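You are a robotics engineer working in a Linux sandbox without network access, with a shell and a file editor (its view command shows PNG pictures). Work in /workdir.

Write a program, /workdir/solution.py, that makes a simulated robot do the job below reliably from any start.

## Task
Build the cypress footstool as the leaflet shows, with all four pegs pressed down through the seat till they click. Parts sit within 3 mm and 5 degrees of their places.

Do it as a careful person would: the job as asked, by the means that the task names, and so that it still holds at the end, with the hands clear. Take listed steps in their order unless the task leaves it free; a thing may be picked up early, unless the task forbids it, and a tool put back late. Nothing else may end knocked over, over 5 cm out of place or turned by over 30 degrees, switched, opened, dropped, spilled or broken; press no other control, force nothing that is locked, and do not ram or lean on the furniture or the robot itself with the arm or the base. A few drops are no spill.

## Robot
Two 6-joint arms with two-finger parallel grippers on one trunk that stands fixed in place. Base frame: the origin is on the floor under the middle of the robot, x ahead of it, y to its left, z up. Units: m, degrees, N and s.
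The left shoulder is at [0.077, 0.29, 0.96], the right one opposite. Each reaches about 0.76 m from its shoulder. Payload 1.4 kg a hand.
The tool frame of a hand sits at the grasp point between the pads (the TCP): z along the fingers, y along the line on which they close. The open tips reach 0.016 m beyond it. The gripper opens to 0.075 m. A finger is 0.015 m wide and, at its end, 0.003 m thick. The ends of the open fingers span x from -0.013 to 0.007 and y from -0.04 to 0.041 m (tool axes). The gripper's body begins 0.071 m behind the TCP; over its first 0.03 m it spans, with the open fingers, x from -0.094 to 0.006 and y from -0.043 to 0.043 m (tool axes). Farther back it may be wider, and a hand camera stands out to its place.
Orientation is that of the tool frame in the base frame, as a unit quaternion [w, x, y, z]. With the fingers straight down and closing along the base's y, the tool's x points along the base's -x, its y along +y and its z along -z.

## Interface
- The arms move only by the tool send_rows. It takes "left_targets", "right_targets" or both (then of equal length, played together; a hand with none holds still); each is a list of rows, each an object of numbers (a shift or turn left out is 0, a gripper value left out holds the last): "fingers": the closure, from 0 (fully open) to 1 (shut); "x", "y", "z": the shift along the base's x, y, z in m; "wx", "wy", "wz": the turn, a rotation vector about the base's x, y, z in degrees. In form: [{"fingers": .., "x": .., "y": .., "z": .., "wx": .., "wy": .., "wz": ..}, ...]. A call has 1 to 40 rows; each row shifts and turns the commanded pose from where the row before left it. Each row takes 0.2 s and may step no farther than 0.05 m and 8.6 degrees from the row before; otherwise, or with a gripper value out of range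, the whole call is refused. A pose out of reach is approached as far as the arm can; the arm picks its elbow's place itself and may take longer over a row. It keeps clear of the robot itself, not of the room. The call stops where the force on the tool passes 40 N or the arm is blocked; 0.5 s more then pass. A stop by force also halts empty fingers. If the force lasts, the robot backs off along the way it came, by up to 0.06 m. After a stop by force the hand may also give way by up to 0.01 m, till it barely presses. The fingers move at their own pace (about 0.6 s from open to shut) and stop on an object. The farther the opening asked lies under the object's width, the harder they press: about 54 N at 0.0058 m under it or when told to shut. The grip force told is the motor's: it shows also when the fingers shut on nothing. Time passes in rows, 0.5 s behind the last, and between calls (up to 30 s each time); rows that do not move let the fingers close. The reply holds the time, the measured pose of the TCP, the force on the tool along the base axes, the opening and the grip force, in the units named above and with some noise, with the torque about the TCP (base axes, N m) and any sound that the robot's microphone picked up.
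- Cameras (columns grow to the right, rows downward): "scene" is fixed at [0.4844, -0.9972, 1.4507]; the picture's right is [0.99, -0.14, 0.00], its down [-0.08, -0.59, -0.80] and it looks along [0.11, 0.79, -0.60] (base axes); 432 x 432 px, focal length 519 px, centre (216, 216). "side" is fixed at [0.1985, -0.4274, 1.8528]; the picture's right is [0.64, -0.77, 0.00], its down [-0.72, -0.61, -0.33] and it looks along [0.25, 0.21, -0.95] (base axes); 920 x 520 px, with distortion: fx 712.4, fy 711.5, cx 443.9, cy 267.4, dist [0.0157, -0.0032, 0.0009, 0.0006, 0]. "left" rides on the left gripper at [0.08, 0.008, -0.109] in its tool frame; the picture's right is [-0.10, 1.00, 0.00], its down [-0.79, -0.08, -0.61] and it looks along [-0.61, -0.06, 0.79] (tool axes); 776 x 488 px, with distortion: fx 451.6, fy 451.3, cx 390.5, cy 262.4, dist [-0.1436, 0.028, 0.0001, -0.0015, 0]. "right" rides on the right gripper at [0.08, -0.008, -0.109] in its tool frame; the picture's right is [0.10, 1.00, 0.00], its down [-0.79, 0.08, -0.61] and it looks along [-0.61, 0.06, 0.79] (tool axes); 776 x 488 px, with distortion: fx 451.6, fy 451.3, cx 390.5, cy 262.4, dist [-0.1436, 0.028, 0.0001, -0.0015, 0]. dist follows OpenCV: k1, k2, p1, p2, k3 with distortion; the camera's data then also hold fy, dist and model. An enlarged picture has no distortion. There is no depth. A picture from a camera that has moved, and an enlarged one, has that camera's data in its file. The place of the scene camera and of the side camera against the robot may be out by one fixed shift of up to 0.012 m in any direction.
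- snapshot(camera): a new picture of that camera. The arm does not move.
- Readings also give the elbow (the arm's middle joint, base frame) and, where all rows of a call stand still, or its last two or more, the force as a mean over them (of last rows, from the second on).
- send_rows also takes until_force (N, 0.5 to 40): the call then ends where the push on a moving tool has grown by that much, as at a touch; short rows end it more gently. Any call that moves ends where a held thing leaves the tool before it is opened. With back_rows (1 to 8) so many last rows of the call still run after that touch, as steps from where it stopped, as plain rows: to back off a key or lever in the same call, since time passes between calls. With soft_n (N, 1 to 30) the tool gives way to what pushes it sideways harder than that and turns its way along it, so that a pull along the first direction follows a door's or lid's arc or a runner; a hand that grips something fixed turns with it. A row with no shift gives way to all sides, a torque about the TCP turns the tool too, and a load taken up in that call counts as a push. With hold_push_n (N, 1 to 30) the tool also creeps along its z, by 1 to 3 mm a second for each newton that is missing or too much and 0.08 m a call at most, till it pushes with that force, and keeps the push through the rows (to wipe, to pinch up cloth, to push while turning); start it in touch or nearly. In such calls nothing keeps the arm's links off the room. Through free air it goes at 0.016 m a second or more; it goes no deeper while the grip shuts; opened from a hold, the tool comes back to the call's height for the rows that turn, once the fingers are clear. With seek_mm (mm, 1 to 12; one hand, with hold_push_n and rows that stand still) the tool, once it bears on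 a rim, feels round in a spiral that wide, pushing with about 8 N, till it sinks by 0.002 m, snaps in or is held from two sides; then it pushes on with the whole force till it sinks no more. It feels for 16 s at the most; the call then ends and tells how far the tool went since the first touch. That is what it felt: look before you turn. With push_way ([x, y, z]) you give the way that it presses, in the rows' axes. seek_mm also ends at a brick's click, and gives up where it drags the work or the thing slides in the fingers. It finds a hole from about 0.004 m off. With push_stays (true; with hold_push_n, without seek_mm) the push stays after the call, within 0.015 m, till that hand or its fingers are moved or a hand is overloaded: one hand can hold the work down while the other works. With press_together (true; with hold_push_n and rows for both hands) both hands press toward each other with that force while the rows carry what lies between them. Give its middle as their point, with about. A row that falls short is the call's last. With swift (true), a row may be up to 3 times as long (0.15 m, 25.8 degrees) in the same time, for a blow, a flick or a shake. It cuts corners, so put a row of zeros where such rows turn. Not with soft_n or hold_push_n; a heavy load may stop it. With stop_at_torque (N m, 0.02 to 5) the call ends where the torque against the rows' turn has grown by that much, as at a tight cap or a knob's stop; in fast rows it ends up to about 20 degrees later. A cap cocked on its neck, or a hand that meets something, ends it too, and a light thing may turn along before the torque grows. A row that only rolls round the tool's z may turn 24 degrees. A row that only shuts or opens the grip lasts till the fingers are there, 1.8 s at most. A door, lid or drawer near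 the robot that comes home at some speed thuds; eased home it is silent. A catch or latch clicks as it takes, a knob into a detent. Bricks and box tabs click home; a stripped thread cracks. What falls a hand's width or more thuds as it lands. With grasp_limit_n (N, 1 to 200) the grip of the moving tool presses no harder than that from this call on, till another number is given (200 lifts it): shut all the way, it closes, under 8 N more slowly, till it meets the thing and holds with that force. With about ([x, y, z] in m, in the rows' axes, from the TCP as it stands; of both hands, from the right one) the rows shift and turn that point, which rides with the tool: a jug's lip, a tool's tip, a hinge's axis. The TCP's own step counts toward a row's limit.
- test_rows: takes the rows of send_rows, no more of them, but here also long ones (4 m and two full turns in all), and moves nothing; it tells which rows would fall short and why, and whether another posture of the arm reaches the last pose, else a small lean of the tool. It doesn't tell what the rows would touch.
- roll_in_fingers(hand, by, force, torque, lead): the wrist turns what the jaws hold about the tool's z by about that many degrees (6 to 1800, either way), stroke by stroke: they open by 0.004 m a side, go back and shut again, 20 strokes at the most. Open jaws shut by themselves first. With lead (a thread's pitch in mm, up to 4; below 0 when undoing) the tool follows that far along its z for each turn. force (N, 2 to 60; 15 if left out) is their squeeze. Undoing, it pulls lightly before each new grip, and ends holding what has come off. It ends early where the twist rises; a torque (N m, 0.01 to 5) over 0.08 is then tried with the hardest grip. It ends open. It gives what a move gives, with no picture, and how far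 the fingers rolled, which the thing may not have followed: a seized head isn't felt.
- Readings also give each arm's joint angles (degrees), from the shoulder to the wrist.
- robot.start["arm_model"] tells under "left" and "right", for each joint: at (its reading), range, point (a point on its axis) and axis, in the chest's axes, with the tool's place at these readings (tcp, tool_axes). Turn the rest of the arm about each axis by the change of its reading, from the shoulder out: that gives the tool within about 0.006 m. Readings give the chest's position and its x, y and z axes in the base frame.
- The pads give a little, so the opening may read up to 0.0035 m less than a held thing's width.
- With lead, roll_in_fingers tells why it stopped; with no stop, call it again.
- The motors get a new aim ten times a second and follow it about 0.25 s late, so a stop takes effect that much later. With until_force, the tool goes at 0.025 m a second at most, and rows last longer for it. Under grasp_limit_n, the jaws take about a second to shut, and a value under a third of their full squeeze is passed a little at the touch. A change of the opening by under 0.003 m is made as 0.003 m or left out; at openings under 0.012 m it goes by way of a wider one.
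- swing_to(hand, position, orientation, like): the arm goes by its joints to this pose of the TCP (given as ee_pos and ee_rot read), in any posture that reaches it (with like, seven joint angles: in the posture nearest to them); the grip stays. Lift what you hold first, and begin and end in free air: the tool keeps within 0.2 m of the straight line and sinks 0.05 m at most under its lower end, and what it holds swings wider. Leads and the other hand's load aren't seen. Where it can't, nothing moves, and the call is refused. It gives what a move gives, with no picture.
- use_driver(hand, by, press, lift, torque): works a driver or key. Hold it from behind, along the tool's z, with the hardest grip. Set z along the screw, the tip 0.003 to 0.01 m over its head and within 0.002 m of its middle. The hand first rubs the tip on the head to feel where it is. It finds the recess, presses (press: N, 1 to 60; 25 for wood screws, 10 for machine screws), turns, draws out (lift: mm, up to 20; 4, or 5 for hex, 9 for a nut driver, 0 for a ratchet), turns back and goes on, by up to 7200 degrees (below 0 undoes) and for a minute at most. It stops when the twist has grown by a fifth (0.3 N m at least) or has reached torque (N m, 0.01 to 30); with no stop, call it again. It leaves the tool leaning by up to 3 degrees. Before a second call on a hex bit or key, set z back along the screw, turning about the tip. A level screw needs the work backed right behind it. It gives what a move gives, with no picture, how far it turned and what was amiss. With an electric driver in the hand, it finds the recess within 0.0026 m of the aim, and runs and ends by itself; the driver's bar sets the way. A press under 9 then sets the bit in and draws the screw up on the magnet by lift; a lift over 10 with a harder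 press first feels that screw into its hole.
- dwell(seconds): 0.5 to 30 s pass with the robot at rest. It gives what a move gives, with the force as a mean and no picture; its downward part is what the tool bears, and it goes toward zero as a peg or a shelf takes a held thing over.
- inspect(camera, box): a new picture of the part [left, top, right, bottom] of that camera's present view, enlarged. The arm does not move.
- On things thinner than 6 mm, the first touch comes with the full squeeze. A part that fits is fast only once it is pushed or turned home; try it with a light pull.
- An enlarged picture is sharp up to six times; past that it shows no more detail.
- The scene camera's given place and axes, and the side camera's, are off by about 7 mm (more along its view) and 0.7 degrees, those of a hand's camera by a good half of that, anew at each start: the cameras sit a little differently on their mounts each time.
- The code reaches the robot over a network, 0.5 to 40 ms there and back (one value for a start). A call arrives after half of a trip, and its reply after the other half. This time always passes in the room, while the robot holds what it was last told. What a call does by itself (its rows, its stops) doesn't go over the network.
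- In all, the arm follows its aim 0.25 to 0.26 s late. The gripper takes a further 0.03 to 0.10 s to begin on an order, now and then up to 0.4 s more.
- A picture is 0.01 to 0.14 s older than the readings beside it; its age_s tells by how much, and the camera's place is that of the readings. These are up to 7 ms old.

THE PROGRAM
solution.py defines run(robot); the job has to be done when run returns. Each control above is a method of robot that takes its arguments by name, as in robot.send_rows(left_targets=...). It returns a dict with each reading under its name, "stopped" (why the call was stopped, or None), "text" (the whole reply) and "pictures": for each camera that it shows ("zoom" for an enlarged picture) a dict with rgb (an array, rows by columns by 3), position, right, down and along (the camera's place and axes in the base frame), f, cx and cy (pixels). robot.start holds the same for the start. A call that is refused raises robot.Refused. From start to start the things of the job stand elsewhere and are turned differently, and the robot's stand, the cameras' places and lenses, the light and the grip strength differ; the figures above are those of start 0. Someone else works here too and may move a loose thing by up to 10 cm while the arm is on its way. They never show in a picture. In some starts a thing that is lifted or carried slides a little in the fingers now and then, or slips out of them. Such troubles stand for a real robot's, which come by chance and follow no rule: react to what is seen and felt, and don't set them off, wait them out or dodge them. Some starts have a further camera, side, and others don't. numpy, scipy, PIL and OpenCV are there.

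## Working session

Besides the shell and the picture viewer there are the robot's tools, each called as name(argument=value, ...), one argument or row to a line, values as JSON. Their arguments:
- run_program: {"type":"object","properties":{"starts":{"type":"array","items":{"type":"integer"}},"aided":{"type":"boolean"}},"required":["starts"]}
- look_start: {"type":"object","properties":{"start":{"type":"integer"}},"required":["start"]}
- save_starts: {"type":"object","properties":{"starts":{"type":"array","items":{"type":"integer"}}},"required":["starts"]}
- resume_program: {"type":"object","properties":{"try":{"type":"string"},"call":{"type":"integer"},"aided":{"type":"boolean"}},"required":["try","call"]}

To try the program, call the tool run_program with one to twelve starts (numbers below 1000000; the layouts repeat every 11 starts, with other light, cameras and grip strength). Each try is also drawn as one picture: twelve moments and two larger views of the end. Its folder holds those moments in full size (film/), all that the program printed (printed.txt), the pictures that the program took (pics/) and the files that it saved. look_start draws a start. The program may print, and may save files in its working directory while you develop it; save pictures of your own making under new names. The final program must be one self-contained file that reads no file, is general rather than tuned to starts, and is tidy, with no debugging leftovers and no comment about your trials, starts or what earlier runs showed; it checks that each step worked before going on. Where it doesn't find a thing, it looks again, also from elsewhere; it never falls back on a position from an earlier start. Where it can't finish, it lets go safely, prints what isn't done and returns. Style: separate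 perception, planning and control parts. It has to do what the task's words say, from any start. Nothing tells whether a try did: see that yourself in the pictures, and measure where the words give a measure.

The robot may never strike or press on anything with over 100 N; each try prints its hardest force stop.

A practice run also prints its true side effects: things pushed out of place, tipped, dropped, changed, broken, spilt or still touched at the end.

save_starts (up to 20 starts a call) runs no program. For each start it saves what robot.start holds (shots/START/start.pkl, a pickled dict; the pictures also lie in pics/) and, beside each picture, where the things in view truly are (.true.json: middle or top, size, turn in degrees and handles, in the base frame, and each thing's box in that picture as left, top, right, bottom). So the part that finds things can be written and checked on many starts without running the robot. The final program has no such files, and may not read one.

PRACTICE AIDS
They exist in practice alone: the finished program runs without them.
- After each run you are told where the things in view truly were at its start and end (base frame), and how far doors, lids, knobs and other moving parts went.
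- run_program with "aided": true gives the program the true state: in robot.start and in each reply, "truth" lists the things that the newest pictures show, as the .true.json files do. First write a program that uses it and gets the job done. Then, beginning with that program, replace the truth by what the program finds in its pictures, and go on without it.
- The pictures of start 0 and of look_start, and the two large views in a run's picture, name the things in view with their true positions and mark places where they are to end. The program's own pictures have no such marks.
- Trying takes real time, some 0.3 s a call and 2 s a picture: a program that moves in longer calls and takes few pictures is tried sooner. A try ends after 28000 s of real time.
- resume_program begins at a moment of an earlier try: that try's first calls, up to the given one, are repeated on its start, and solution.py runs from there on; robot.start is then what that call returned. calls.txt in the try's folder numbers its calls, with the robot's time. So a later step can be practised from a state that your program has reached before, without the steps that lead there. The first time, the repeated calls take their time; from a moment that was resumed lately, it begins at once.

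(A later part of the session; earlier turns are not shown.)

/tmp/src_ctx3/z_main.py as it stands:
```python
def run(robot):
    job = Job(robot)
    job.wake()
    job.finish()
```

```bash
                except Mishap as trouble:
                    print(f"While clearing away: {trouble}.")

    def rest(self, arm):
        self.hands.park(arm, np.array([0.47, SIDES[arm.hand] * 0.2, TABLE]), TABLE_POINTS + 0.02 * Z)

    def report(self):
        progress = self.progress
        boards = 0 if progress is None else 4 if progress.stool else len(progress.built)
        pegs = len(progress.pressed) if progress else 0
        undone = ["the first leg", "the second leg", "the rail", "the seat"][boards:] + [f"{4 - pegs} of the 4 pegs"] * (pegs < 4)
        print("Not done: " + ", ".join(undone) + "." if undone else "The stool is built, and all four pegs have clicked home.")
''')
sub('src/j_job.py','''        idle = [arm for arm in self.arms if arm.load is None]
        for arm in idle:
            self.hands.park(arm, np.array([0.47, SIDES[arm.hand] * 0.2, TABLE]), TABLE_POINTS + 0.02 * Z)
''','''        for arm in self.arms:
            if arm.load is None:
                self.rest(arm)
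''')
sub('src/i_skills.py','''    def withdraw(''','''    def set_free(self, arm):
        """Sets whatever a hand holds on what lies under it, and lets go."""
        if arm.load is not None:
            self.mover.lower(arm, arm.load.corners[:, 2].min() - TABLE + 0.005, TOUCH, 0.004)
            self.let_go(arm)

    def withdraw(''')
open('/workdir/src/z_main.py','w').write('''def run(robot):
    job = Job(robot)
    try:
        job.run()
    except Stuck as reason:
        print(f"Giving up: {reason}.")
    job.leave()
    job.report()
''')
# ---------------- harness
f='dev/debug.py'
sub(f,"PEG=PEG, STOOL=STOOL)","PEG=PEG, STOOL=STOOL)\nPLACES = LEG_PLACES + HOLE_PLACES + [RAIL_PLACE, SEAT_PLACE]")
sub(f,"    if isinstance(o, Planner)","    for k, v in enumerate(PLACES):\n        if o is v: return ('place', k)\n    if isinstance(o, Planner)")
sub(f,"    if k == 'planner'","    if k == 'place': return PLACES[p[1]]\n    if k == 'planner'")
sub(f,"'press', 'drag', 'recover')","'press', 'drag', 'withdraw')")
cut(f,'_advance = Job.advance','_init = Job.__init__','''for _n in ('survey', 'search'): traced(Job, _n)
_step, _review, _note = Job.step, Job.review, Job.note
def step(self):
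    save_state('move%d' % Dbg.call); s = self.progress
    say('== step at call', Dbg.call, '%.0fs' % Dbg.clock, time.strftime('%H:%M:%S'))
    if Dbg.call >= globals().get('LAST_CALL', 1e9) or (s and len(s.built) >= globals().get('LAST_BUILT', 9)): raise SystemExit
    return _step(self)
def review(self):
    try: _review(self)
    finally:
        s = self.progress
        if s:
            back = inverse(s.site); near = [(b, p) for b in self.eyes.bodies + [b for b in s.built if b not in self.eyes.bodies and not s.pressed] for sh, p in [(LEG, LEG_PLACES[0]), (LEG, LEG_PLACES[1]), (RAIL, RAIL_PLACE), (SEAT, SEAT_PLACE)] if b.shape is sh and norm(b.pose[:3, 3] - (s.site @ p)[:3, 3]) < 0.02]
            say('= site', fp(s.site), 'built', len(s.built), *[NAMES[b.shape] + fp(inverse(p) @ back @ facing_like(b.pose, s.site)) for b, p in near], {k: round(float(peg_depth(p, s.holes()[k])) * 1000, 1) for k, p in s.filling(self.eyes.all(PEG)).items()} or '', s.pressed or '', [NAMES[m] for m in self.eyes.missing()] or '')
def note(self, trouble):
    say('!! TROUBLE at', Dbg.call, trouble, '<', *[f.name for f in traceback.extract_tb(trouble.__traceback__)[2:] if f.name not in ('outer', 'step')])
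    if self.troubles >= globals().get('LAST_TROUBLE', 99): raise SystemExit
    _note(self, trouble)
Job.step, Job.review, Job.note = step, review, note
''')
sub(f,"globals().get('resumed', Job.finish)(job)","globals().get('resumed', lambda job: None)(job); Job.__new__ = lambda cls, robot: job; Job.__init__ = lambda *a: None; _run(spy)")
sub('dev/plan1.py','site@p,0.001,0.5','site@p,*LEG_FIT')
E
python /tmp/e5.py; python -c "
import sys; sys.path.insert(0,'dev')
from lib import *
for s,g in GRIPS.items(): print(NAMES[s],len(g),sum(x.cost>3 for x in g))
for g in GRIPS[LEG]+GRIPS[RAIL]:
    if g.cost>3: print(g.tool[:3,2],g.tool[:3,0],g.tool[:3,3],g.width)
" | head -60; cat dev/surv1.py | head -40; grep -n "on_table\|hits()" src/*.py
```

```text
leg 68 32
rail 76 16
seat 52 0
peg 24 0
stool 10 0
[-0.9659  0.     -0.2588] [-0.2588  0.      0.9659] [ 0.0093 -0.0386  0.1241] 0.05790000000000001
[-0.8829  0.     -0.4695] [-0.4695  0.      0.8829] [ 0.0094 -0.0386  0.1275] 0.05790000000000001
[-1.  0.  0.] [ 0.  0. -1.] [ 0.008  -0.0386  0.12  ] 0.05790000000000001
[-0.9659  0.      0.2588] [-0.2588  0.     -0.9659] [ 0.0093 -0.0386  0.1159] 0.05790000000000001
[-0.8829  0.      0.4695] [-0.4695  0.     -0.8829] [ 0.0094 -0.0386  0.1125] 0.05790000000000001
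[-0.7071  0.     -0.7071] [-0.7071  0.      0.7071] [ 0.0083 -0.0386  0.1233] 0.05790000000000001
[1. 0. 0.] [ 0.  0. -1.] [-0.008  -0.0386  0.12  ] 0.05790000000000001
[0.9659 0.     0.2588] [ 0.2588  0.     -0.9659] [-0.0093 -0.0386  0.1159] 0.05790000000000001
[0.8829 0.     0.4695] [ 0.4695  0.     -0.8829] [-0.0094 -0.0386  0.1125] 0.05790000000000001
[ 0.9659  0.     -0.2588] [0.2588 0.     0.9659] [-0.0093 -0.0386  0.1241] 0.05790000000000001
[ 0.8829  0.     -0.4695] [0.4695 0.     0.8829] [-0.0094 -0.0386  0.1275] 0.05790000000000001
[ 0.7071  0.     -0.7071] [0.7071 0.     0.7071] [-0.0083 -0.0386  0.1233] 0.05790000000000001
[-0.9659  0.     -0.2588] [-0.2588  0.      0.9659] [0.0093 0.0386 0.1241] 0.05790000000000001
[-0.8829  0.     -0.4695] [-0.4695  0.      0.8829] [0.0094 0.0386 0.1275] 0.05790000000000001
[-1.  0.  0.] [ 0.  0. -1.] [0.008  0.0386 0.12  ] 0.05790000000000001
[-0.9659  0.      0.2588] [-0.2588  0.     -0.9659] [0.0093 0.0386 0.1159] 0.05790000000000001
[-0.8829  0.      0.4695] [-0.4695  0.     -0.8829] [0.0094 0.0386 0.1125] 0.05790000000000001
[-0.7071  0.     -0.7071] [-0.7071  0.      0.7071] [0.0083 0.0386 0.1233] 0.05790000000000001
[1. 0. 0.] [ 0.  0. -1.] [-0.008   0.0386  0.12  ] 0.05790000000000001
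[0.9659 0.     0.2588] [ 0.2588  0.     -0.9659] [-0.0093  0.0386  0.1159] 0.05790000000000001
[0.8829 0.     0.4695] [ 0.4695  0.     -0.8829] [-0.0094  0.0386  0.1125] 0.05790000000000001
[ 0.9659  0.     -0.2588] [0.2588 0.     0.9659] [-0.0093  0.0386  0.1241] 0.05790000000000001
[ 0.8829  0.     -0.4695] [0.4695 0.     0.8829] [-0.0094  0.0386  0.1275] 0.05790000000000001
[ 0.7071  0.     -0.7071] [0.7071 0.     0.7071] [-0.0083  0.0386  0.1233] 0.05790000000000001
[ 0. -1.  0.] [ 0.  0. -1.] [0.    0.036 0.08 ] 0.022
[ 0.     -0.7071  0.7071] [ 0.     -0.7071 -0.7071] [0.     0.0363 0.0687] 0.022
[ 0. -1.  0.] [0. 0. 1.] [0.    0.036 0.08 ] 0.022
[ 0.     -0.7071 -0.7071] [ 0.     -0.7071  0.7071] [0.     0.0363 0.0913] 0.022
[0. 1. 0.] [0. 0. 1.] [ 0.    -0.036  0.08 ] 0.022
[ 0.      0.7071 -0.7071] [0.     0.7071 0.7071] [ 0.     -0.0363  0.0913] 0.022
[0. 1. 0.] [ 0.  0. -1.] [ 0.    -0.036  0.08 ] 0.022
[0.     0.7071 0.7071] [ 0.      0.7071 -0.7071] [ 0.     -0.0363  0.0687] 0.022
[ 0. -1.  0.] [1. 0. 0.] [0.     0.009  0.0222] 0.0445
[-0.2588 -0.9659  0.    ] [ 0.9659 -0.2588  0.    ] [0.0041 0.0103 0.0222] 0.0445
[-0.4695 -0.8829  0.    ] [ 0.8829 -0.4695  0.    ] [0.0075 0.0104 0.0222] 0.0445
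[-0.7071 -0.7071  0.    ] [ 0.7071 -0.7071  0.    ] [0.0113 0.0093 0.0222] 0.0445
[ 0. -1.  0.] [-1.  0.  0.] [0.     0.009  0.0222] 0.0445
[ 0.2588 -0.9659  0.    ] [-0.9659 -0.2588  0.    ] [-0.0041  0.0103  0.0222] 0.0445
[ 0.4695 -0.8829  0.    ] [-0.8829 -0.4695  0.    ] [-0.0075  0.0104  0.0222] 0.0445
[ 0.7071 -0.7071  0.    ] [-0.7071 -0.7071  0.    ] [-0.0113  0.0093  0.0222] 0.0445
[0. 1. 0.] [-1.  0.  0.] [ 0.     -0.009   0.0222] 0.0445
[0.2588 0.9659 0.    ] [-0.9659  0.2588  0.    ] [-0.0041 -0.0103  0.0222] 0.0445
[0.4695 0.8829 0.    ] [-0.8829  0.4695  0.    ] [-0.0075 -0.0104  0.0222] 0.0445
[0.7071 0.7071 0.    ] [-0.7071  0.7071  0.    ] [-0.0113 -0.0093  0.0222] 0.0445
[0. 1. 0.] [1. 0. 0.] [ 0.     -0.009   0.0222] 0.0445
[-0.2588  0.9659  0.    ] [0.9659 0.2588 0.    ] [ 0.0041 -0.0103  0.0222] 0.0445
[-0.4695  0.8829  0.    ] [0.8829 0.4695 0.    ] [ 0.0075 -0.0104  0.0222] 0.0445
[-0.7071  0.7071  0.    ] [0.7071 0.7071 0.    ] [ 0.0113 -0.0093  0.0222] 0.0445
from det1 import *
class Fake:
    def __init__(s,D): s.start=D['start']; s.D=D
    def snapshot(s,camera): return {'pictures':{camera:s.D['pics'][camera]}}
def survey(i,side=True):
    D=pickle.load(open(f'/workdir/runs/005_start{i}/survey.pkl','rb'))
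    if not side: del D['start']['pictures']['side']
    R=Fake(D); arms=[Arm(h,R.start) for h in SIDES]; E=Eyes(R,arms)
    for a in arms: a.read(D['read']); E.on_hand[a].calibrate([D['pics'][a.hand],R.start['pictures'][a.hand]])
    views=[E.view(c) for c in E.fixed+list(E.on_hand.values())]
    E.take_stock(views); return E,views
def top_picture(E,views):
    acc=None
    for v in views[::-1]:
        L=LevelMap(v,TABLE,0.003); im=L.read(v.rgb); im[~L.shown]=0
        acc=im if acc is None else np.where(L.shown[...,None],im,acc)
    im=np.ascontiguousarray(acc[::-1,::-1])
    def px(p): return (int((SEARCH_HIGH[1]-p[1])/0.003),int((SEARCH_HIGH[0]-p[0])/0.003))
    for b in E.bodies+[E.leaflet]*(E.leaflet is not None): cv2.polylines(im,[np.array([px(q) for q in footprints(b.shape,[b.pose])[0]])],True,(255,0,255),1)
    cv2.rectangle(im,px(E.table.low),px(E.table.high),(0,255,255),1); return im
if __name__=='__main__':
  ims=[]; side=sys.argv[1]=='1'
  for i in (map(int,sys.argv[2:]) if len(sys.argv)>2 else [*range(11),16]):
    t0=time.time(); E,views=survey(i,side); dt=time.time()-t0; sup=E.track(views); out=[]; errs=[]
    for b in E.bodies:
        ts=[t for t in truth(i) if NAMES[b.shape] in t['name']]
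        d=min([(b.middle-t['centre']) for t in ts],key=norm) if ts else np.zeros(3)
        if ts: errs.append(d)
        out.append('%s%s %.2f/%d'%(NAMES[b.shape][0],'' if norm(d)<0.03 else '!!',*sup.get(b,(0,0))))
    errs=np.array(errs)*1000
    print(i,'%.0fs'%dt,' '.join(out),'MISSING' if E.missing() else '',[NAMES[s] for s in E.missing()] or '','off',errs.mean(0).round(),errs.std(0).round(1),'edge %.3f'%E.table.low[0])
    ims.append(top_picture(E,views))
    pickle.dump(dict(bodies=[(NAMES[b.shape],b.pose) for b in E.bodies],table=(E.table.low,E.table.high),leaflet=E.leaflet and (E.leaflet.shape.boxes,E.leaflet.pose),errors=[a.errors for a in E.arms]),open(f'/workdir/dev/world{i}.pkl','wb')) if side else 0
  mosaic(ims,4,f'view/m{1 if side else 2}.png',range(len(ims)),1.0)
```

```bash
cd /workdir && ls && wc -l src/*.py dev/*.py && cat src/a_base.py src/b_parts.py
```

```text
dev
pics
runs
shots
solution.py
src
start0
view
   125 src/a_base.py
   222 src/b_parts.py
   249 src/c_arm.py
   412 src/d_fit.py
   127 src/e_find.py
   260 src/f_world.py
   278 src/g1_space.py
   419 src/g2_moves.py
    75 src/g3_stool.py
   120 src/h_control.py
   216 src/i_skills.py
   205 src/j_job.py
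     8 src/z_main.py
    15 dev/back.py
     5 dev/build.py
    38 dev/ctl0.py
   130 dev/debug.py
    33 dev/det1.py
     5 dev/edit.py
    49 dev/fing.py
    51 dev/kin.py
    20 dev/kin0.py
    21 dev/layouts.py
    19 dev/lib.py
    31 dev/meas.py
    47 dev/meas2.py
     7 dev/meas3.py
     9 dev/mosaic.py
    32 dev/off.py
    38 dev/plan1.py
    34 dev/surv1.py
  3300 total
"""Builds the cypress footstool: two legs, the rail, the seat and four pegs."""

import itertools
import math
from dataclasses import dataclass
from functools import cache, cached_property

import cv2
import numpy as np
from scipy import fft
from scipy.sparse.csgraph import dijkstra
from scipy.spatial.transform import Rotation

# ======================================================================================
# Geometry. Poses are 4 x 4 matrices in the base frame; lengths in m, angles in degrees.
# ======================================================================================

X, Y, Z = np.eye(3)


def turn(axis, degrees):
    """The rotation matrix about a unit axis."""
    return cv2.Rodrigues(np.asarray(axis, float) * math.radians(degrees))[0]


def pose(rotation=None, position=(0, 0, 0)):
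    result = np.eye(4)
    if rotation is not None:
        result[:3, :3] = rotation
    result[:3, 3] = position
    return result


def shift(x=0.0, y=0.0, z=0.0):
    return pose(None, (x, y, z))


def upright(x, y, z, yaw):
    return pose(turn(Z, yaw), (x, y, z))


def raised(frame, height):
    return shift(z=height) @ frame


def inverse(frame):
    return pose(frame[:3, :3].T, -frame[:3, :3].T @ frame[:3, 3])


def carry(frame, points):
    """Takes points from a frame into its parent."""
    return np.asarray(points, float) @ frame[:3, :3].T + frame[:3, 3]


def spread_over(frames, points):
    """The same points carried by each of several poses."""
    return points @ np.swapaxes(frames[..., :3, :3], -1, -2) + frames[..., None, :3, 3]


def rotation_vector(rotation):
    """Axis times angle, in radians."""
    return Rotation.from_matrix(rotation[:3, :3]).as_rotvec()


def difference(start, end):
    """The shift (m) and turn (degrees) from one pose to another, along the base axes."""
    return end[:3, 3] - start[:3, 3], np.degrees(rotation_vector(end[:3, :3] @ start[:3, :3].T))


def distance(start, end):
    step, spin = difference(start, end)
    return norm(step), norm(spin)


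def miss(frame, wanted, points):
    """How far the worst of a frame's points is from its aim; height counts less."""
    return np.linalg.norm((carry(frame, points) - carry(wanted, points)) * [1, 1, 0.35], axis=1).max()


def between(start, end, share):
    step, spin = difference(start, end)
    return pose(turn(spin, share) @ start[:3, :3], start[:3, 3] + share * step)


def norm(vector):
    return float(np.linalg.norm(vector))


def unit(vectors):
    vectors = np.asarray(vectors, float)
    return vectors / np.maximum(np.linalg.norm(vectors, axis=-1, keepdims=True), 1e-12)


def heading(vector):
    return math.degrees(math.atan2(vector[1], vector[0]))


def yaw_of(frame):
    return heading(frame[:3, 0])


def wrap(degrees, period=360.0):
    return (degrees + period / 2) % period - period / 2


def angle_between(first, second):
    return math.degrees(math.acos(np.clip(unit(first) @ unit(second), -1, 1)))


def aligning(first, second):
    """The smallest rotation that takes one direction to another."""
    return turn(unit(np.cross(first, second)), angle_between(first, second))


def skew(vector):
    return np.cross(np.eye(3), vector)


class Frame:
    """Something whose pose a fit may change."""

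    def __init__(self, where):
        self.pose = where


# ======================================================================================
# The kit. A part's origin is the middle of its underside (a peg's: its middle), z is up,
# and x runs along the finished stool.
# ======================================================================================

TABLE = 0.74

LEG_THICK, LEG_WIDE, LEG_HIGH = 0.022, 0.135, 0.132
LEG_NOTCH, LEG_NOTCH_DEEP, LEG_BEVEL = 0.0192, 0.0295, 0.002
ARCH_WIDE, ARCH_HIGH = 0.068, 0.026
RAIL_LONG, RAIL_THICK, RAIL_HIGH = 0.228, 0.018, 0.0445
RAIL_NOTCH, RAIL_NOTCH_DEEP, RAIL_BEVEL, RAIL_CLIP = 0.0235, 0.0205, 0.002, (0.008, 0.012)
SEAT_LONG, SEAT_WIDE, SEAT_THICK, SEAT_BEVEL = 0.25, 0.15, 0.022, 0.004
GROOVE_WIDE, GROOVE_DEEP, GROOVE_BEVEL = 0.0235, 0.004, 0.0025
SLOT_LONG, SLOT_INNER, SLOT_OUTER = 0.084, 0.018, 0.044
LEG_SPAN, HOLE_SPAN, LEG_HOLE, SEAT_HOLE = 0.17, 0.092, 0.013, 0.0135
BLOCK_LONG, BLOCK_WIDE, BLOCK_HIGH, BLOCK_PITCH, BLOCK_HOLE = 0.175, 0.036, 0.02, 0.045, 0.0134
PEG_LONG, PEG_THICK, PEG_BEVEL = 0.04, 0.012, (0.0022, 0.003)

SAMPLE_STEP = 0.004
NO_SLIVER = 0.05
CONTACT_SHADE = 0.0007  # a standing part's lower edge shows this much above its underside


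class Shape:
    """Boxes for the bulk of a thing."""

    channel = "grey"
    fidelity = 0.0003  # how closely its outline in a picture follows the model

    def __init__(self, boxes):
        self.boxes = np.array(boxes, float)
        self.low, self.high = self.boxes[:, 0].min(0), self.boxes[:, 1].max(0)
        self.middle = (self.low + self.high) / 2
        self.radius = norm(self.high - self.low) / 2
        self.corners = np.array(list(itertools.product(*zip(self.low, self.high))))


class Board(Shape):
    """A wooden part: points along its sharp edges, with the two faces that meet there."""

    def __init__(self, boxes, edges):
        super().__init__(boxes)
        self.points, self.tangents, self.normals, self.across = (np.concatenate(column) for column in zip(*edges))
        self.points[:, 2] = np.maximum(self.points[:, 2], CONTACT_SHADE)


class Peg(Shape):
    """A bevelled cylinder along z, told from its surroundings by its red."""

    channel = "red"
    fidelity = 0.0005

    def __init__(self):
        radius, end = PEG_THICK / 2, PEG_LONG / 2
        super().__init__([[(-radius, -radius, -end), (radius, radius, end)]])
        rings = [(radius - PEG_BEVEL[0], end), (radius, end - PEG_BEVEL[1])]
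        angles = np.arange(32) * np.pi / 16
        self.rims = np.array([(r * math.cos(a), r * math.sin(a), side * z) for r, z in rings for side in (-1, 1) for a in angles])

    def outline(self, eye):
        """Points of the outline as seen from the eye, its direction there and the way to its redder side."""
        ahead = unit(-eye)
        first = unit(np.cross(ahead, X if abs(ahead[0]) < 0.7 else Y))
        rays = self.rims - eye
        flat = np.c_[rays @ first, rays @ np.cross(ahead, first)] / (rays @ ahead)[:, None]
        order = cv2.convexHull((flat * 1e3).astype(np.float32), returnPoints=False).ravel()
        order = np.r_[order, order[0]]
        walked = np.r_[0, np.cumsum(np.linalg.norm(np.diff(flat[order], axis=0), axis=1))]
        stops = (np.arange(40) + 0.5) / 40 * walked[-1]
        here, beyond = (np.stack([np.interp(s, walked, c) for c in self.rims[order].T], 1) for s in (stops, stops + 1e-5))
        return here, unit(beyond - here), -here


def straight_edge(start, end, normals, across):
    """Samples of one edge; across holds, for each face, the way over it to its far side."""
    start, end = np.array(start, float), np.array(end, float)
    margin = 0.001 * unit(end - start)
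    count = max(1, round(norm(end - start) / SAMPLE_STEP))
    shares = ((np.arange(count) + 0.5) / count)[:, None]
    points = start + margin + shares * (end - start - 2 * margin)
    return points, np.tile(unit(end - start), (count, 1)), np.tile(normals, (count, 1, 1)), np.tile(across, (count, 1, 1))


def prism_edges(half_outline, sideways, depth):
    """The edges of a board whose outline (sideways, z) is mirrored from its right half, listed upward."""
    outline = list(half_outline) + [(-u, z) for u, z in reversed(half_outline) if u > 0]
    corners = [u * sideways + z * Z for u, z in outline]
    front = np.cross(sideways, Z)
    edges = []
    for before, corner, after in zip(corners[-1:] + corners, corners, corners[1:] + corners[:1]):
        out, out_before = unit(np.cross(after - corner, front)), unit(np.cross(corner - before, front))
        if norm(after - corner) > 0.005:
            for side in (front, -front):
                offset = side * depth / 2
                edges.append(straight_edge(corner + offset, after + offset, [out, side], [-side * depth, -out * 0.02]))
        if np.cross(out_before, out) @ front > 0.5:
            offset = front * depth / 2
            edges.append(straight_edge(corner - offset, corner + offset, [out_before, out], [before - corner, after - corner]))
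    return edges


def hole_edge(x, y, z, width, count=14):
    angles = np.arange(count) * 2 * np.pi / count
    out = np.stack([np.cos(angles), np.sin(angles), np.zeros(count)], 1)
    up = np.tile(Z, (count, 1))
    return [x, y, z] + out * width / 2, np.cross(up, out), np.stack([up, -out], 1), np.stack([out, -up], 1) * NO_SLIVER


def make_leg():
    side, notch, floor, arch = LEG_WIDE / 2, LEG_NOTCH / 2, LEG_HIGH - LEG_NOTCH_DEEP, ARCH_WIDE / 2
    outline = [(arch * math.sin(a), ARCH_HIGH * math.cos(a)) for a in np.linspace(0, np.pi / 2, 6)]
    outline += [(side, 0), (side, LEG_HIGH), (notch + LEG_BEVEL, LEG_HIGH), (notch, LEG_HIGH - LEG_BEVEL), (notch, floor)]
    edges = prism_edges(outline, Y, LEG_THICK) + [hole_edge(0, s * HOLE_SPAN / 2, LEG_HIGH, LEG_HOLE) for s in (-1, 1)]
    x = LEG_THICK / 2
    boxes = [[(-x, -side, 0), (x, -notch, LEG_HIGH)], [(-x, notch, 0), (x, side, LEG_HIGH)], [(-x, -side, 0), (x, side, floor)]]
    return Board(boxes, edges)


def make_rail():
    end, inner, outer = RAIL_LONG / 2, (LEG_SPAN - RAIL_NOTCH) / 2, (LEG_SPAN + RAIL_NOTCH) / 2
    outline = [(inner - RAIL_BEVEL, 0), (inner, RAIL_BEVEL), (inner, RAIL_NOTCH_DEEP), (outer, RAIL_NOTCH_DEEP),
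               (outer, RAIL_BEVEL), (outer + RAIL_BEVEL, 0), (end - RAIL_CLIP[0], 0), (end, RAIL_CLIP[1]), (end, RAIL_HIGH)]
    y = RAIL_THICK / 2
    spans = [(-end, end, RAIL_NOTCH_DEEP), (-inner, inner, 0), (-end, -outer, 0), (outer, end, 0)]
    return Board([[(a, -y, z), (b, y, RAIL_HIGH)] for a, b, z in spans], prism_edges(outline, X, RAIL_THICK))


def seat_holes():
    return [np.array([a * LEG_SPAN / 2, b * HOLE_SPAN / 2, SEAT_THICK]) for a in (-1, 1) for b in (-1, 1)]


def make_seat():
    end, inner, outer = SEAT_LONG / 2, (LEG_SPAN - GROOVE_WIDE) / 2, (LEG_SPAN + GROOVE_WIDE) / 2
    outline = [(inner - GROOVE_BEVEL, 0), (inner, GROOVE_BEVEL), (inner, GROOVE_DEEP), (outer, GROOVE_DEEP),
               (outer, GROOVE_BEVEL), (outer + GROOVE_BEVEL, 0), (end, 0), (end, SEAT_THICK - SEAT_BEVEL),
               (end - SEAT_BEVEL, SEAT_THICK)]
    edges = prism_edges(outline, X, SEAT_WIDE) + [hole_edge(*hole, SEAT_HOLE) for hole in seat_holes()]
    for side in (-1, 1):
        near, far = sorted((side * SLOT_INNER, side * SLOT_OUTER))
        x = SLOT_LONG / 2
        corners = np.array([(-x, near, SEAT_THICK), (x, near, SEAT_THICK), (x, far, SEAT_THICK), (-x, far, SEAT_THICK)])
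        for corner, after in zip(corners, np.roll(corners, -1, 0)):
            out = unit(np.cross(after - corner, Z))
            edges.append(straight_edge(corner, after, [Z, -out], [out * NO_SLIVER, -Z * NO_SLIVER]))
    x, y = SLOT_LONG / 2, SEAT_WIDE / 2
    spans = [(-end, -y, -x, y), (x, -y, end, y), (-end, -y, end, -SLOT_OUTER), (-end, SLOT_OUTER, end, y),
             (-end, -SLOT_INNER, end, SLOT_INNER)]
    return Board([[(a, b, 0), (c, d, SEAT_THICK)] for a, b, c, d in spans], edges)


def make_block():
    x, y = BLOCK_LONG / 2, BLOCK_WIDE / 2
    edges = prism_edges([(x, 0), (x, BLOCK_HIGH)], X, BLOCK_WIDE)
    edges += [hole_edge((k - 1.5) * BLOCK_PITCH, 0, BLOCK_HIGH, BLOCK_HOLE) for k in range(4)]
    return Board([[(-x, -y, 0), (x, y, BLOCK_HIGH)]], edges)


def joined(boards):
    """One shape from some (board, pose) pairs."""
    boxes = [box + place[:3, 3] for board, place in boards for box in board.boxes]
    return Board(boxes, [(board.points + place[:3, 3], board.tangents, board.normals, board.across) for board, place in boards])


LEG, RAIL, SEAT, BLOCK, PEG = make_leg(), make_rail(), make_seat(), make_block(), Peg()

# The places of the parts in the stool.
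HALF_TURN = pose(turn(Z, 180))
LEG_PLACES = [shift(x=side * LEG_SPAN / 2) for side in (-1, 1)]
RAIL_PLACE = shift(z=LEG_HIGH - LEG_NOTCH_DEEP - RAIL_NOTCH_DEEP)
SEAT_PLACE = shift(z=LEG_HIGH - GROOVE_DEEP)
HOLE_PLACES = [SEAT_PLACE @ shift(*hole) for hole in seat_holes()]
PEG_LOOSE = 0.0225  # how deep a peg drops into its hole by itself

STOOL = joined([(LEG, place) for place in LEG_PLACES] + [(RAIL, RAIL_PLACE), (SEAT, SEAT_PLACE)])
NAMES = {LEG: "leg", RAIL: "rail", SEAT: "seat", BLOCK: "block", PEG: "peg", STOOL: "stool"}


class Body(Frame):
    """A thing in the room; floor is the height of the level top on which it is known to rest, if any."""

    def __init__(self, shape, where, floor=TABLE):
        super().__init__(where)
        self.shape, self.floor = shape, floor

    @property
    def middle(self):
        return carry(self.pose, self.shape.middle)

    @property
    def corners(self):
        return carry(self.pose, self.shape.corners)


def levelled(shape, where, floor=TABLE):
    """The nearest pose in which a shape rests on a level top."""
    axes = where[:3, :3].T
    if shape is PEG:
        return lying_peg(where[0, 3], where[1, 3], heading(axes[2]), floor)
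    up = axes[np.abs(axes[:, 2]).argmax()]
    rotation = aligning(up * np.sign(up[2]), Z) @ where[:3, :3]
    lowest = (shape.corners @ rotation.T)[:, 2].min()
    return pose(rotation, (where[0, 3], where[1, 3], floor - lowest))


def lying_peg(x, y, facing, floor=TABLE):
    return upright(x, y, floor + PEG_THICK / 2, facing) @ pose(turn(Y, 90))


def standing_peg(hole, depth):
    return hole @ shift(z=PEG_LONG / 2 - depth)


def facing_like(where, wanted):
    """A board's pose, or the same turned half round, whichever is nearer to another pose."""
    return where if where[:3, 0] @ wanted[:3, 0] > 0 else where @ HALF_TURN


def is_at(where, wanted, metres, degrees):
    """Whether a board is this near to a pose, either way round."""
    step, spin = distance(facing_like(where, wanted), wanted)
    return step <= metres and spin <= degrees
```

```bash
cd /workdir && cat src/j_job.py src/z_main.py src/g3_stool.py
```

```text
# ======================================================================================
# The job.
# ======================================================================================

MOST_STEPS, MOST_TROUBLES = 70, 16
TABLE_POINTS = np.array([(x, y, TABLE) for x in (0.35, 0.5, 0.65) for y in (-0.4, -0.2, 0, 0.2, 0.4)])


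class Stuck(Exception):
    """The job cannot be finished."""


class Job:
    def __init__(self, robot):
        self.robot = robot
        self.arms = [Arm(hand, robot.start) for hand in SIDES]
        self.eyes = Eyes(robot, self.arms)
        self.hands = Hands(robot, self.arms, self.eyes)
        self.planner = self.progress = None
        self.unsettled = True  # whether the table must be surveyed before the next step
        self.last_places = []  # where things were last known to be that have gone missing
        self.troubles = self.dead_ends = self.searches = 0

    def run(self):
        for _ in range(MOST_STEPS):
            try:
                if not self.step():
                    return
                self.dead_ends = 0
            except (Mishap, NoPlan) as trouble:
                self.note(trouble)

    def note(self, trouble):
        print(f"Looking again: {trouble}.")
        self.unsettled = True
        self.troubles += 1
        self.dead_ends += isinstance(trouble, NoPlan)
        if isinstance(trouble, Dropped):
            self.last_places.append(trouble.body.middle)
            self.eyes.bodies.remove(trouble.body)
        if self.dead_ends == 2:
            for arm in self.arms:
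                arm.barred.clear()
        if self.troubles > MOST_TROUBLES or self.dead_ends > 2:
            raise Stuck(str(trouble))

    def step(self):
        """Makes the next move; False if none is left."""
        surveyed = self.unsettled
        if self.unsettled:
            self.recover()
        self.review()
        progress = self.progress
        if len(progress.pressed) == len(HOLE_PLACES):
            return False
        for number, peg in progress.filling(self.eyes.all(PEG)).items():
            self.press(number, peg)
            return True
        move = self.next_move()
        arm, body = move.arm, move.body
        middle = carry(move.goal, body.shape.middle)
        self.hands.park(self.hands.other(arm), middle, [middle], [body.middle, middle])
        if not surveyed:
            self.glance(self.hands.other(arm))
        if isinstance(move, Drag):
            self.hands.drag(move)
            return True
        self.hands.take(arm, body, move.grip)
        built = [progress.stool] if progress.stool else list(progress.built)
        if move.place is None or not built:
            self.hands.put_down(arm, move.goal)
        else:
            in_stool = inverse(progress.site) @ move.goal
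            self.hands.fit_in(arm, lambda: progress.frame(body.shape) @ in_stool, built)
        return True

    def layout(self):
        return {body: body.pose for body in self.eyes.solids()}

    def review(self):
        """Works out how far the stool has come, choosing its place first if it has none."""
        eyes = self.eyes
        if self.progress is None:
            parts = eyes.all(LEG), *eyes.all(RAIL), *eyes.all(SEAT), eyes.all(PEG)
            self.progress = Progress(*self.planner.choose_site(self.layout(), parts))
        progress = self.progress
        if STOOL not in eyes.kit:
            progress.review(eyes.bodies)
            if len(progress.built) < 4:
                return
            for body in progress.built:
                eyes.retire(body)
            eyes.kit[STOOL] = 1
            eyes.add(Body(STOOL, levelled(STOOL, body.pose @ inverse(SEAT_PLACE))), SURVEYED)
        progress.stool, = eyes.all(STOOL)
        progress.site = progress.frame(PEG)

    def next_move(self):
        progress = self.progress
        steps = progress.steps(self.eyes.bodies)
        if not steps:
            raise NoPlan("a peg is missing")
        try:
            return next(self.planner.plan(self.layout(), progress.site, steps))
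        except NoPlan:
            if len({HOLE_PLACES[number][0, 3] for number in progress.pressed}) < 2:
                raise
            turned = inverse(progress.stool.pose) @ progress.site
            return self.planner.uncover(self.layout(), progress.stool, Step(steps[0].body, [turned @ place for place in steps[0].places]))

    def press(self, number, peg):
        progress = self.progress
        move = self.planner.plan_press(self.layout(), peg, progress.holes()[number])
        self.hands.park(self.hands.other(move.arm), peg.middle, [peg.middle], [peg.middle])
        if not self.hands.press(move, lambda: progress.holes()[number], progress.stool):
            move.arm.barred.append(move.arm.joints)
            raise Mishap("a peg did not click")
        progress.pressed.add(number)
        self.eyes.retire(peg)

    def trusted(self):
        """The boards that the one on top of them vouches for."""
        built = list(self.progress.built) if self.progress else []
        return built[:2] if len(built) > 2 and built[2] in self.eyes.bodies else []

    def glance(self, idle_arm):
        """Checks that nothing has been moved since the last step."""
        views = [self.eyes.view(camera) for camera in (self.eyes.fixed[0], self.eyes.on_hand[idle_arm])]
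        for body in self.eyes.misplaced(views, self.trusted()):
            raise Mishap(f"the {NAMES[body.shape]} is not where it was")

    def recover(self):
        """Clears the hands away, finds where everything is, and puts back what a hand still holds."""
        for arm in self.arms:
            self.hands.withdraw(arm)
        self.survey()
        for arm in self.arms:
            if arm.load is not None:
                self.hands.put_down(arm, arm.origin)
        if set(self.eyes.missing()) - {BLOCK}:
            self.search()
        for shape in set(self.eyes.missing()) - {BLOCK, PEG}:
            raise NoPlan(f"the {NAMES[shape]} is not to be seen")
        self.planner = Planner(self.arms, self.eyes.table)
        if self.progress and self.progress.stool is None:
            self.progress.review(self.eyes.bodies)
            if len(self.progress.built) < 3:
                self.progress = None
        self.unsettled = False

    def survey(self):
        eyes = self.eyes
        for arm in self.arms:
            if arm.load is None:
                self.rest(arm)
        views = [eyes.view(camera) for camera in eyes.fixed]
        for camera in eyes.on_hand.values():
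            picture = eyes.picture(camera)
            if eyes.table is None:
                camera.calibrate([picture, self.robot.start["pictures"][camera.name]])
            views.append(eyes.view(camera, picture))
        known = list(eyes.bodies)
        for body in known:
            eyes.unsure(body, SURVEYED)
        eyes.take_stock(views, self.trusted() + [arm.load for arm in self.arms])
        self.last_places += [body.middle for body in known if body not in eyes.bodies]

    def search(self):
        """Takes a hand's camera over the table, and down beside the stool, till nothing is missing."""
        eyes = self.eyes
        self.searches += 1
        targets = [(np.r_[place[:2], TABLE], False) for place in self.last_places[::-1][:2]]
        if self.searches <= 3:
            targets += [(point, False) for point in TABLE_POINTS if point[0] != 0.5]
            targets += [(stool.pose[:3, 3], True) for stool in eyes.all(STOOL)]
        for target, low in targets:
            for arm in sorted(self.arms, key=lambda arm: -SIDES[arm.hand] * target[1]):
                self.hands.park(self.hands.other(arm), target, [target], [target])
                joints = choose_viewpoint(arm, target, self.hands.obstacles(arm), low)
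                if joints is not None:
                    self.hands.travel(arm, joints)
                    eyes.take_stock([eyes.view(eyes.on_hand[arm])], eyes.bodies[:])
                    if not set(eyes.missing()) - {BLOCK}:
                        return
                    if not low:
                        break

    def leave(self):
        """Lets go of whatever is held, and takes the hands away."""
        for arm in self.arms:
            for action in (self.hands.set_free, self.hands.withdraw, self.rest):
                try:
                    action(arm)
                except Mishap as trouble:
                    print(f"While clearing away: {trouble}.")

    def rest(self, arm):
        self.hands.park(arm, np.array([0.47, SIDES[arm.hand] * 0.2, TABLE]), TABLE_POINTS + 0.02 * Z)

    def report(self):
        progress = self.progress
        boards = 0 if progress is None else 4 if progress.stool else len(progress.built)
        pegs = len(progress.pressed) if progress else 0
        undone = ["the first leg", "the second leg", "the rail", "the seat"][boards:] + [f"{4 - pegs} of the 4 pegs"] * (pegs < 4)
        print("Not done: " + ", ".join(undone) + "." if undone else "The stool is built, and all four pegs have clicked home.")
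def run(robot):
    job = Job(robot)
    try:
        job.run()
    except Stuck as reason:
        print(f"Giving up: {reason}.")
    job.leave()
    job.report()
# ======================================================================================
# Planning, third part: how far the stool has come.
# ======================================================================================

SEAT_FIT = 0.0018  # how far the holes of the seat may be from those of the legs


def laid_over(start, points, targets):
    """The upright pose near start that brings points (in its frame) nearest to their targets."""
    points = carry(start, points)
    here, there = points - points.mean(0), targets - targets.mean(0)
    yaw = heading([(here * there)[:, :2].sum(), np.cross(here, there)[:, 2].sum()])
    return upright(*targets.mean(0)[:2], 0, yaw) @ shift(*-points.mean(0)[:2]) @ start


def peg_depth(peg, hole):
    """How far a peg's lower end is down a hole; None if it does not stand in it."""
    local = inverse(hole) @ peg.pose
    end = local[:3, 3] - local[:3, 2] * np.sign(local[2, 2]) * PEG_LONG / 2
    return -end[2] if abs(local[2, 2]) > 0.95 and norm(end[:2]) < 0.005 and -0.05 < end[2] < 0.001 else None


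class Progress:
    """Where the stool is built, and what is in it so far."""

    def __init__(self, site, order):
        self.site, self.order = site, order
        self.built = {}  # the boards that are in, with their places
        self.stool = None  # the four boards as one body, once they are all in
        self.pressed = set()  # the numbers of the holes whose pegs are home

    def frame(self, shape):
        """The stool's frame as it matters to the next part of this shape."""
        if self.stool is not None:
            return facing_like(self.stool.pose, self.site)
        poses, places = [facing_like(body.pose, self.site) for body in self.built][:2], list(self.built.values())[:2]
        if len(poses) < 2:
            return levelled(LEG, poses[0]) @ inverse(places[0]) if poses else self.site
        half_span = 0.01 if shape is RAIL else HOLE_SPAN / 2
        marks = np.array([(0, side * half_span, LEG_HIGH) for side in (-1, 1)])
        return laid_over(self.site, *(np.vstack([carry(where, marks) for where in frames]) for frames in (places, poses)))

    def review(self, bodies):
        """Finds which boards are in their places."""
        legs = [(body, place) for body in [*self.built, *bodies] for place in LEG_PLACES
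                if body in bodies and body.shape is LEG and is_at(body.pose, self.site @ place, 0.012, 5) and body.pose[2, 2] > 0.999]
        self.built = dict(legs[:1])
        bridged = any(body.shape is RAIL and body.middle[2] > TABLE + 0.09 and body.pose[2, 2] > 0.9 for body in bodies)
        for shape, fit in ((LEG, PART_FIT if bridged else LEG_FIT), (RAIL, PART_FIT), (SEAT, (SEAT_FIT, 1.5))) * bool(legs):
            step = self._next_board(bodies, shape)
            if not step or not is_at(step.body.pose, self.frame(shape) @ step.places[0], *fit):
                break
            self.built[step.body] = step.places[0]
        self.site = levelled(STOOL, self.frame(SEAT))

    def _next_board(self, bodies, shape):
        places = {LEG: [place for place in LEG_PLACES if not any(place is used for used in self.built.values())],
                  RAIL: [RAIL_PLACE], SEAT: [SEAT_PLACE]}[shape]
        return next((Step(body, places) for body in bodies if body.shape is shape and body not in self.built), None)

    def holes(self):
        return [self.frame(PEG) @ place for place in HOLE_PLACES]

    def filling(self, pegs):
        """Which loose peg stands in which hole, by the hole's number."""
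        return {k: peg for k, hole in enumerate(self.holes()) for peg in pegs if k not in self.pressed and peg_depth(peg, hole) is not None}

    def steps(self, bodies):
        """What is still to be put in, in the leaflet's order."""
        free = [place for k, place in enumerate(HOLE_PLACES) if k not in self.pressed]
        pegs = [Step(body, free) for body in bodies if body.shape is PEG]
        if self.stool is not None:
            return pegs
        legs = [Step(leg, [place]) for leg, place in self.order] if not self.built else [self._next_board(bodies, LEG)]
        return [step for step in legs + [self._next_board(bodies, shape) for shape in (RAIL, SEAT)] if step] + pegs
```

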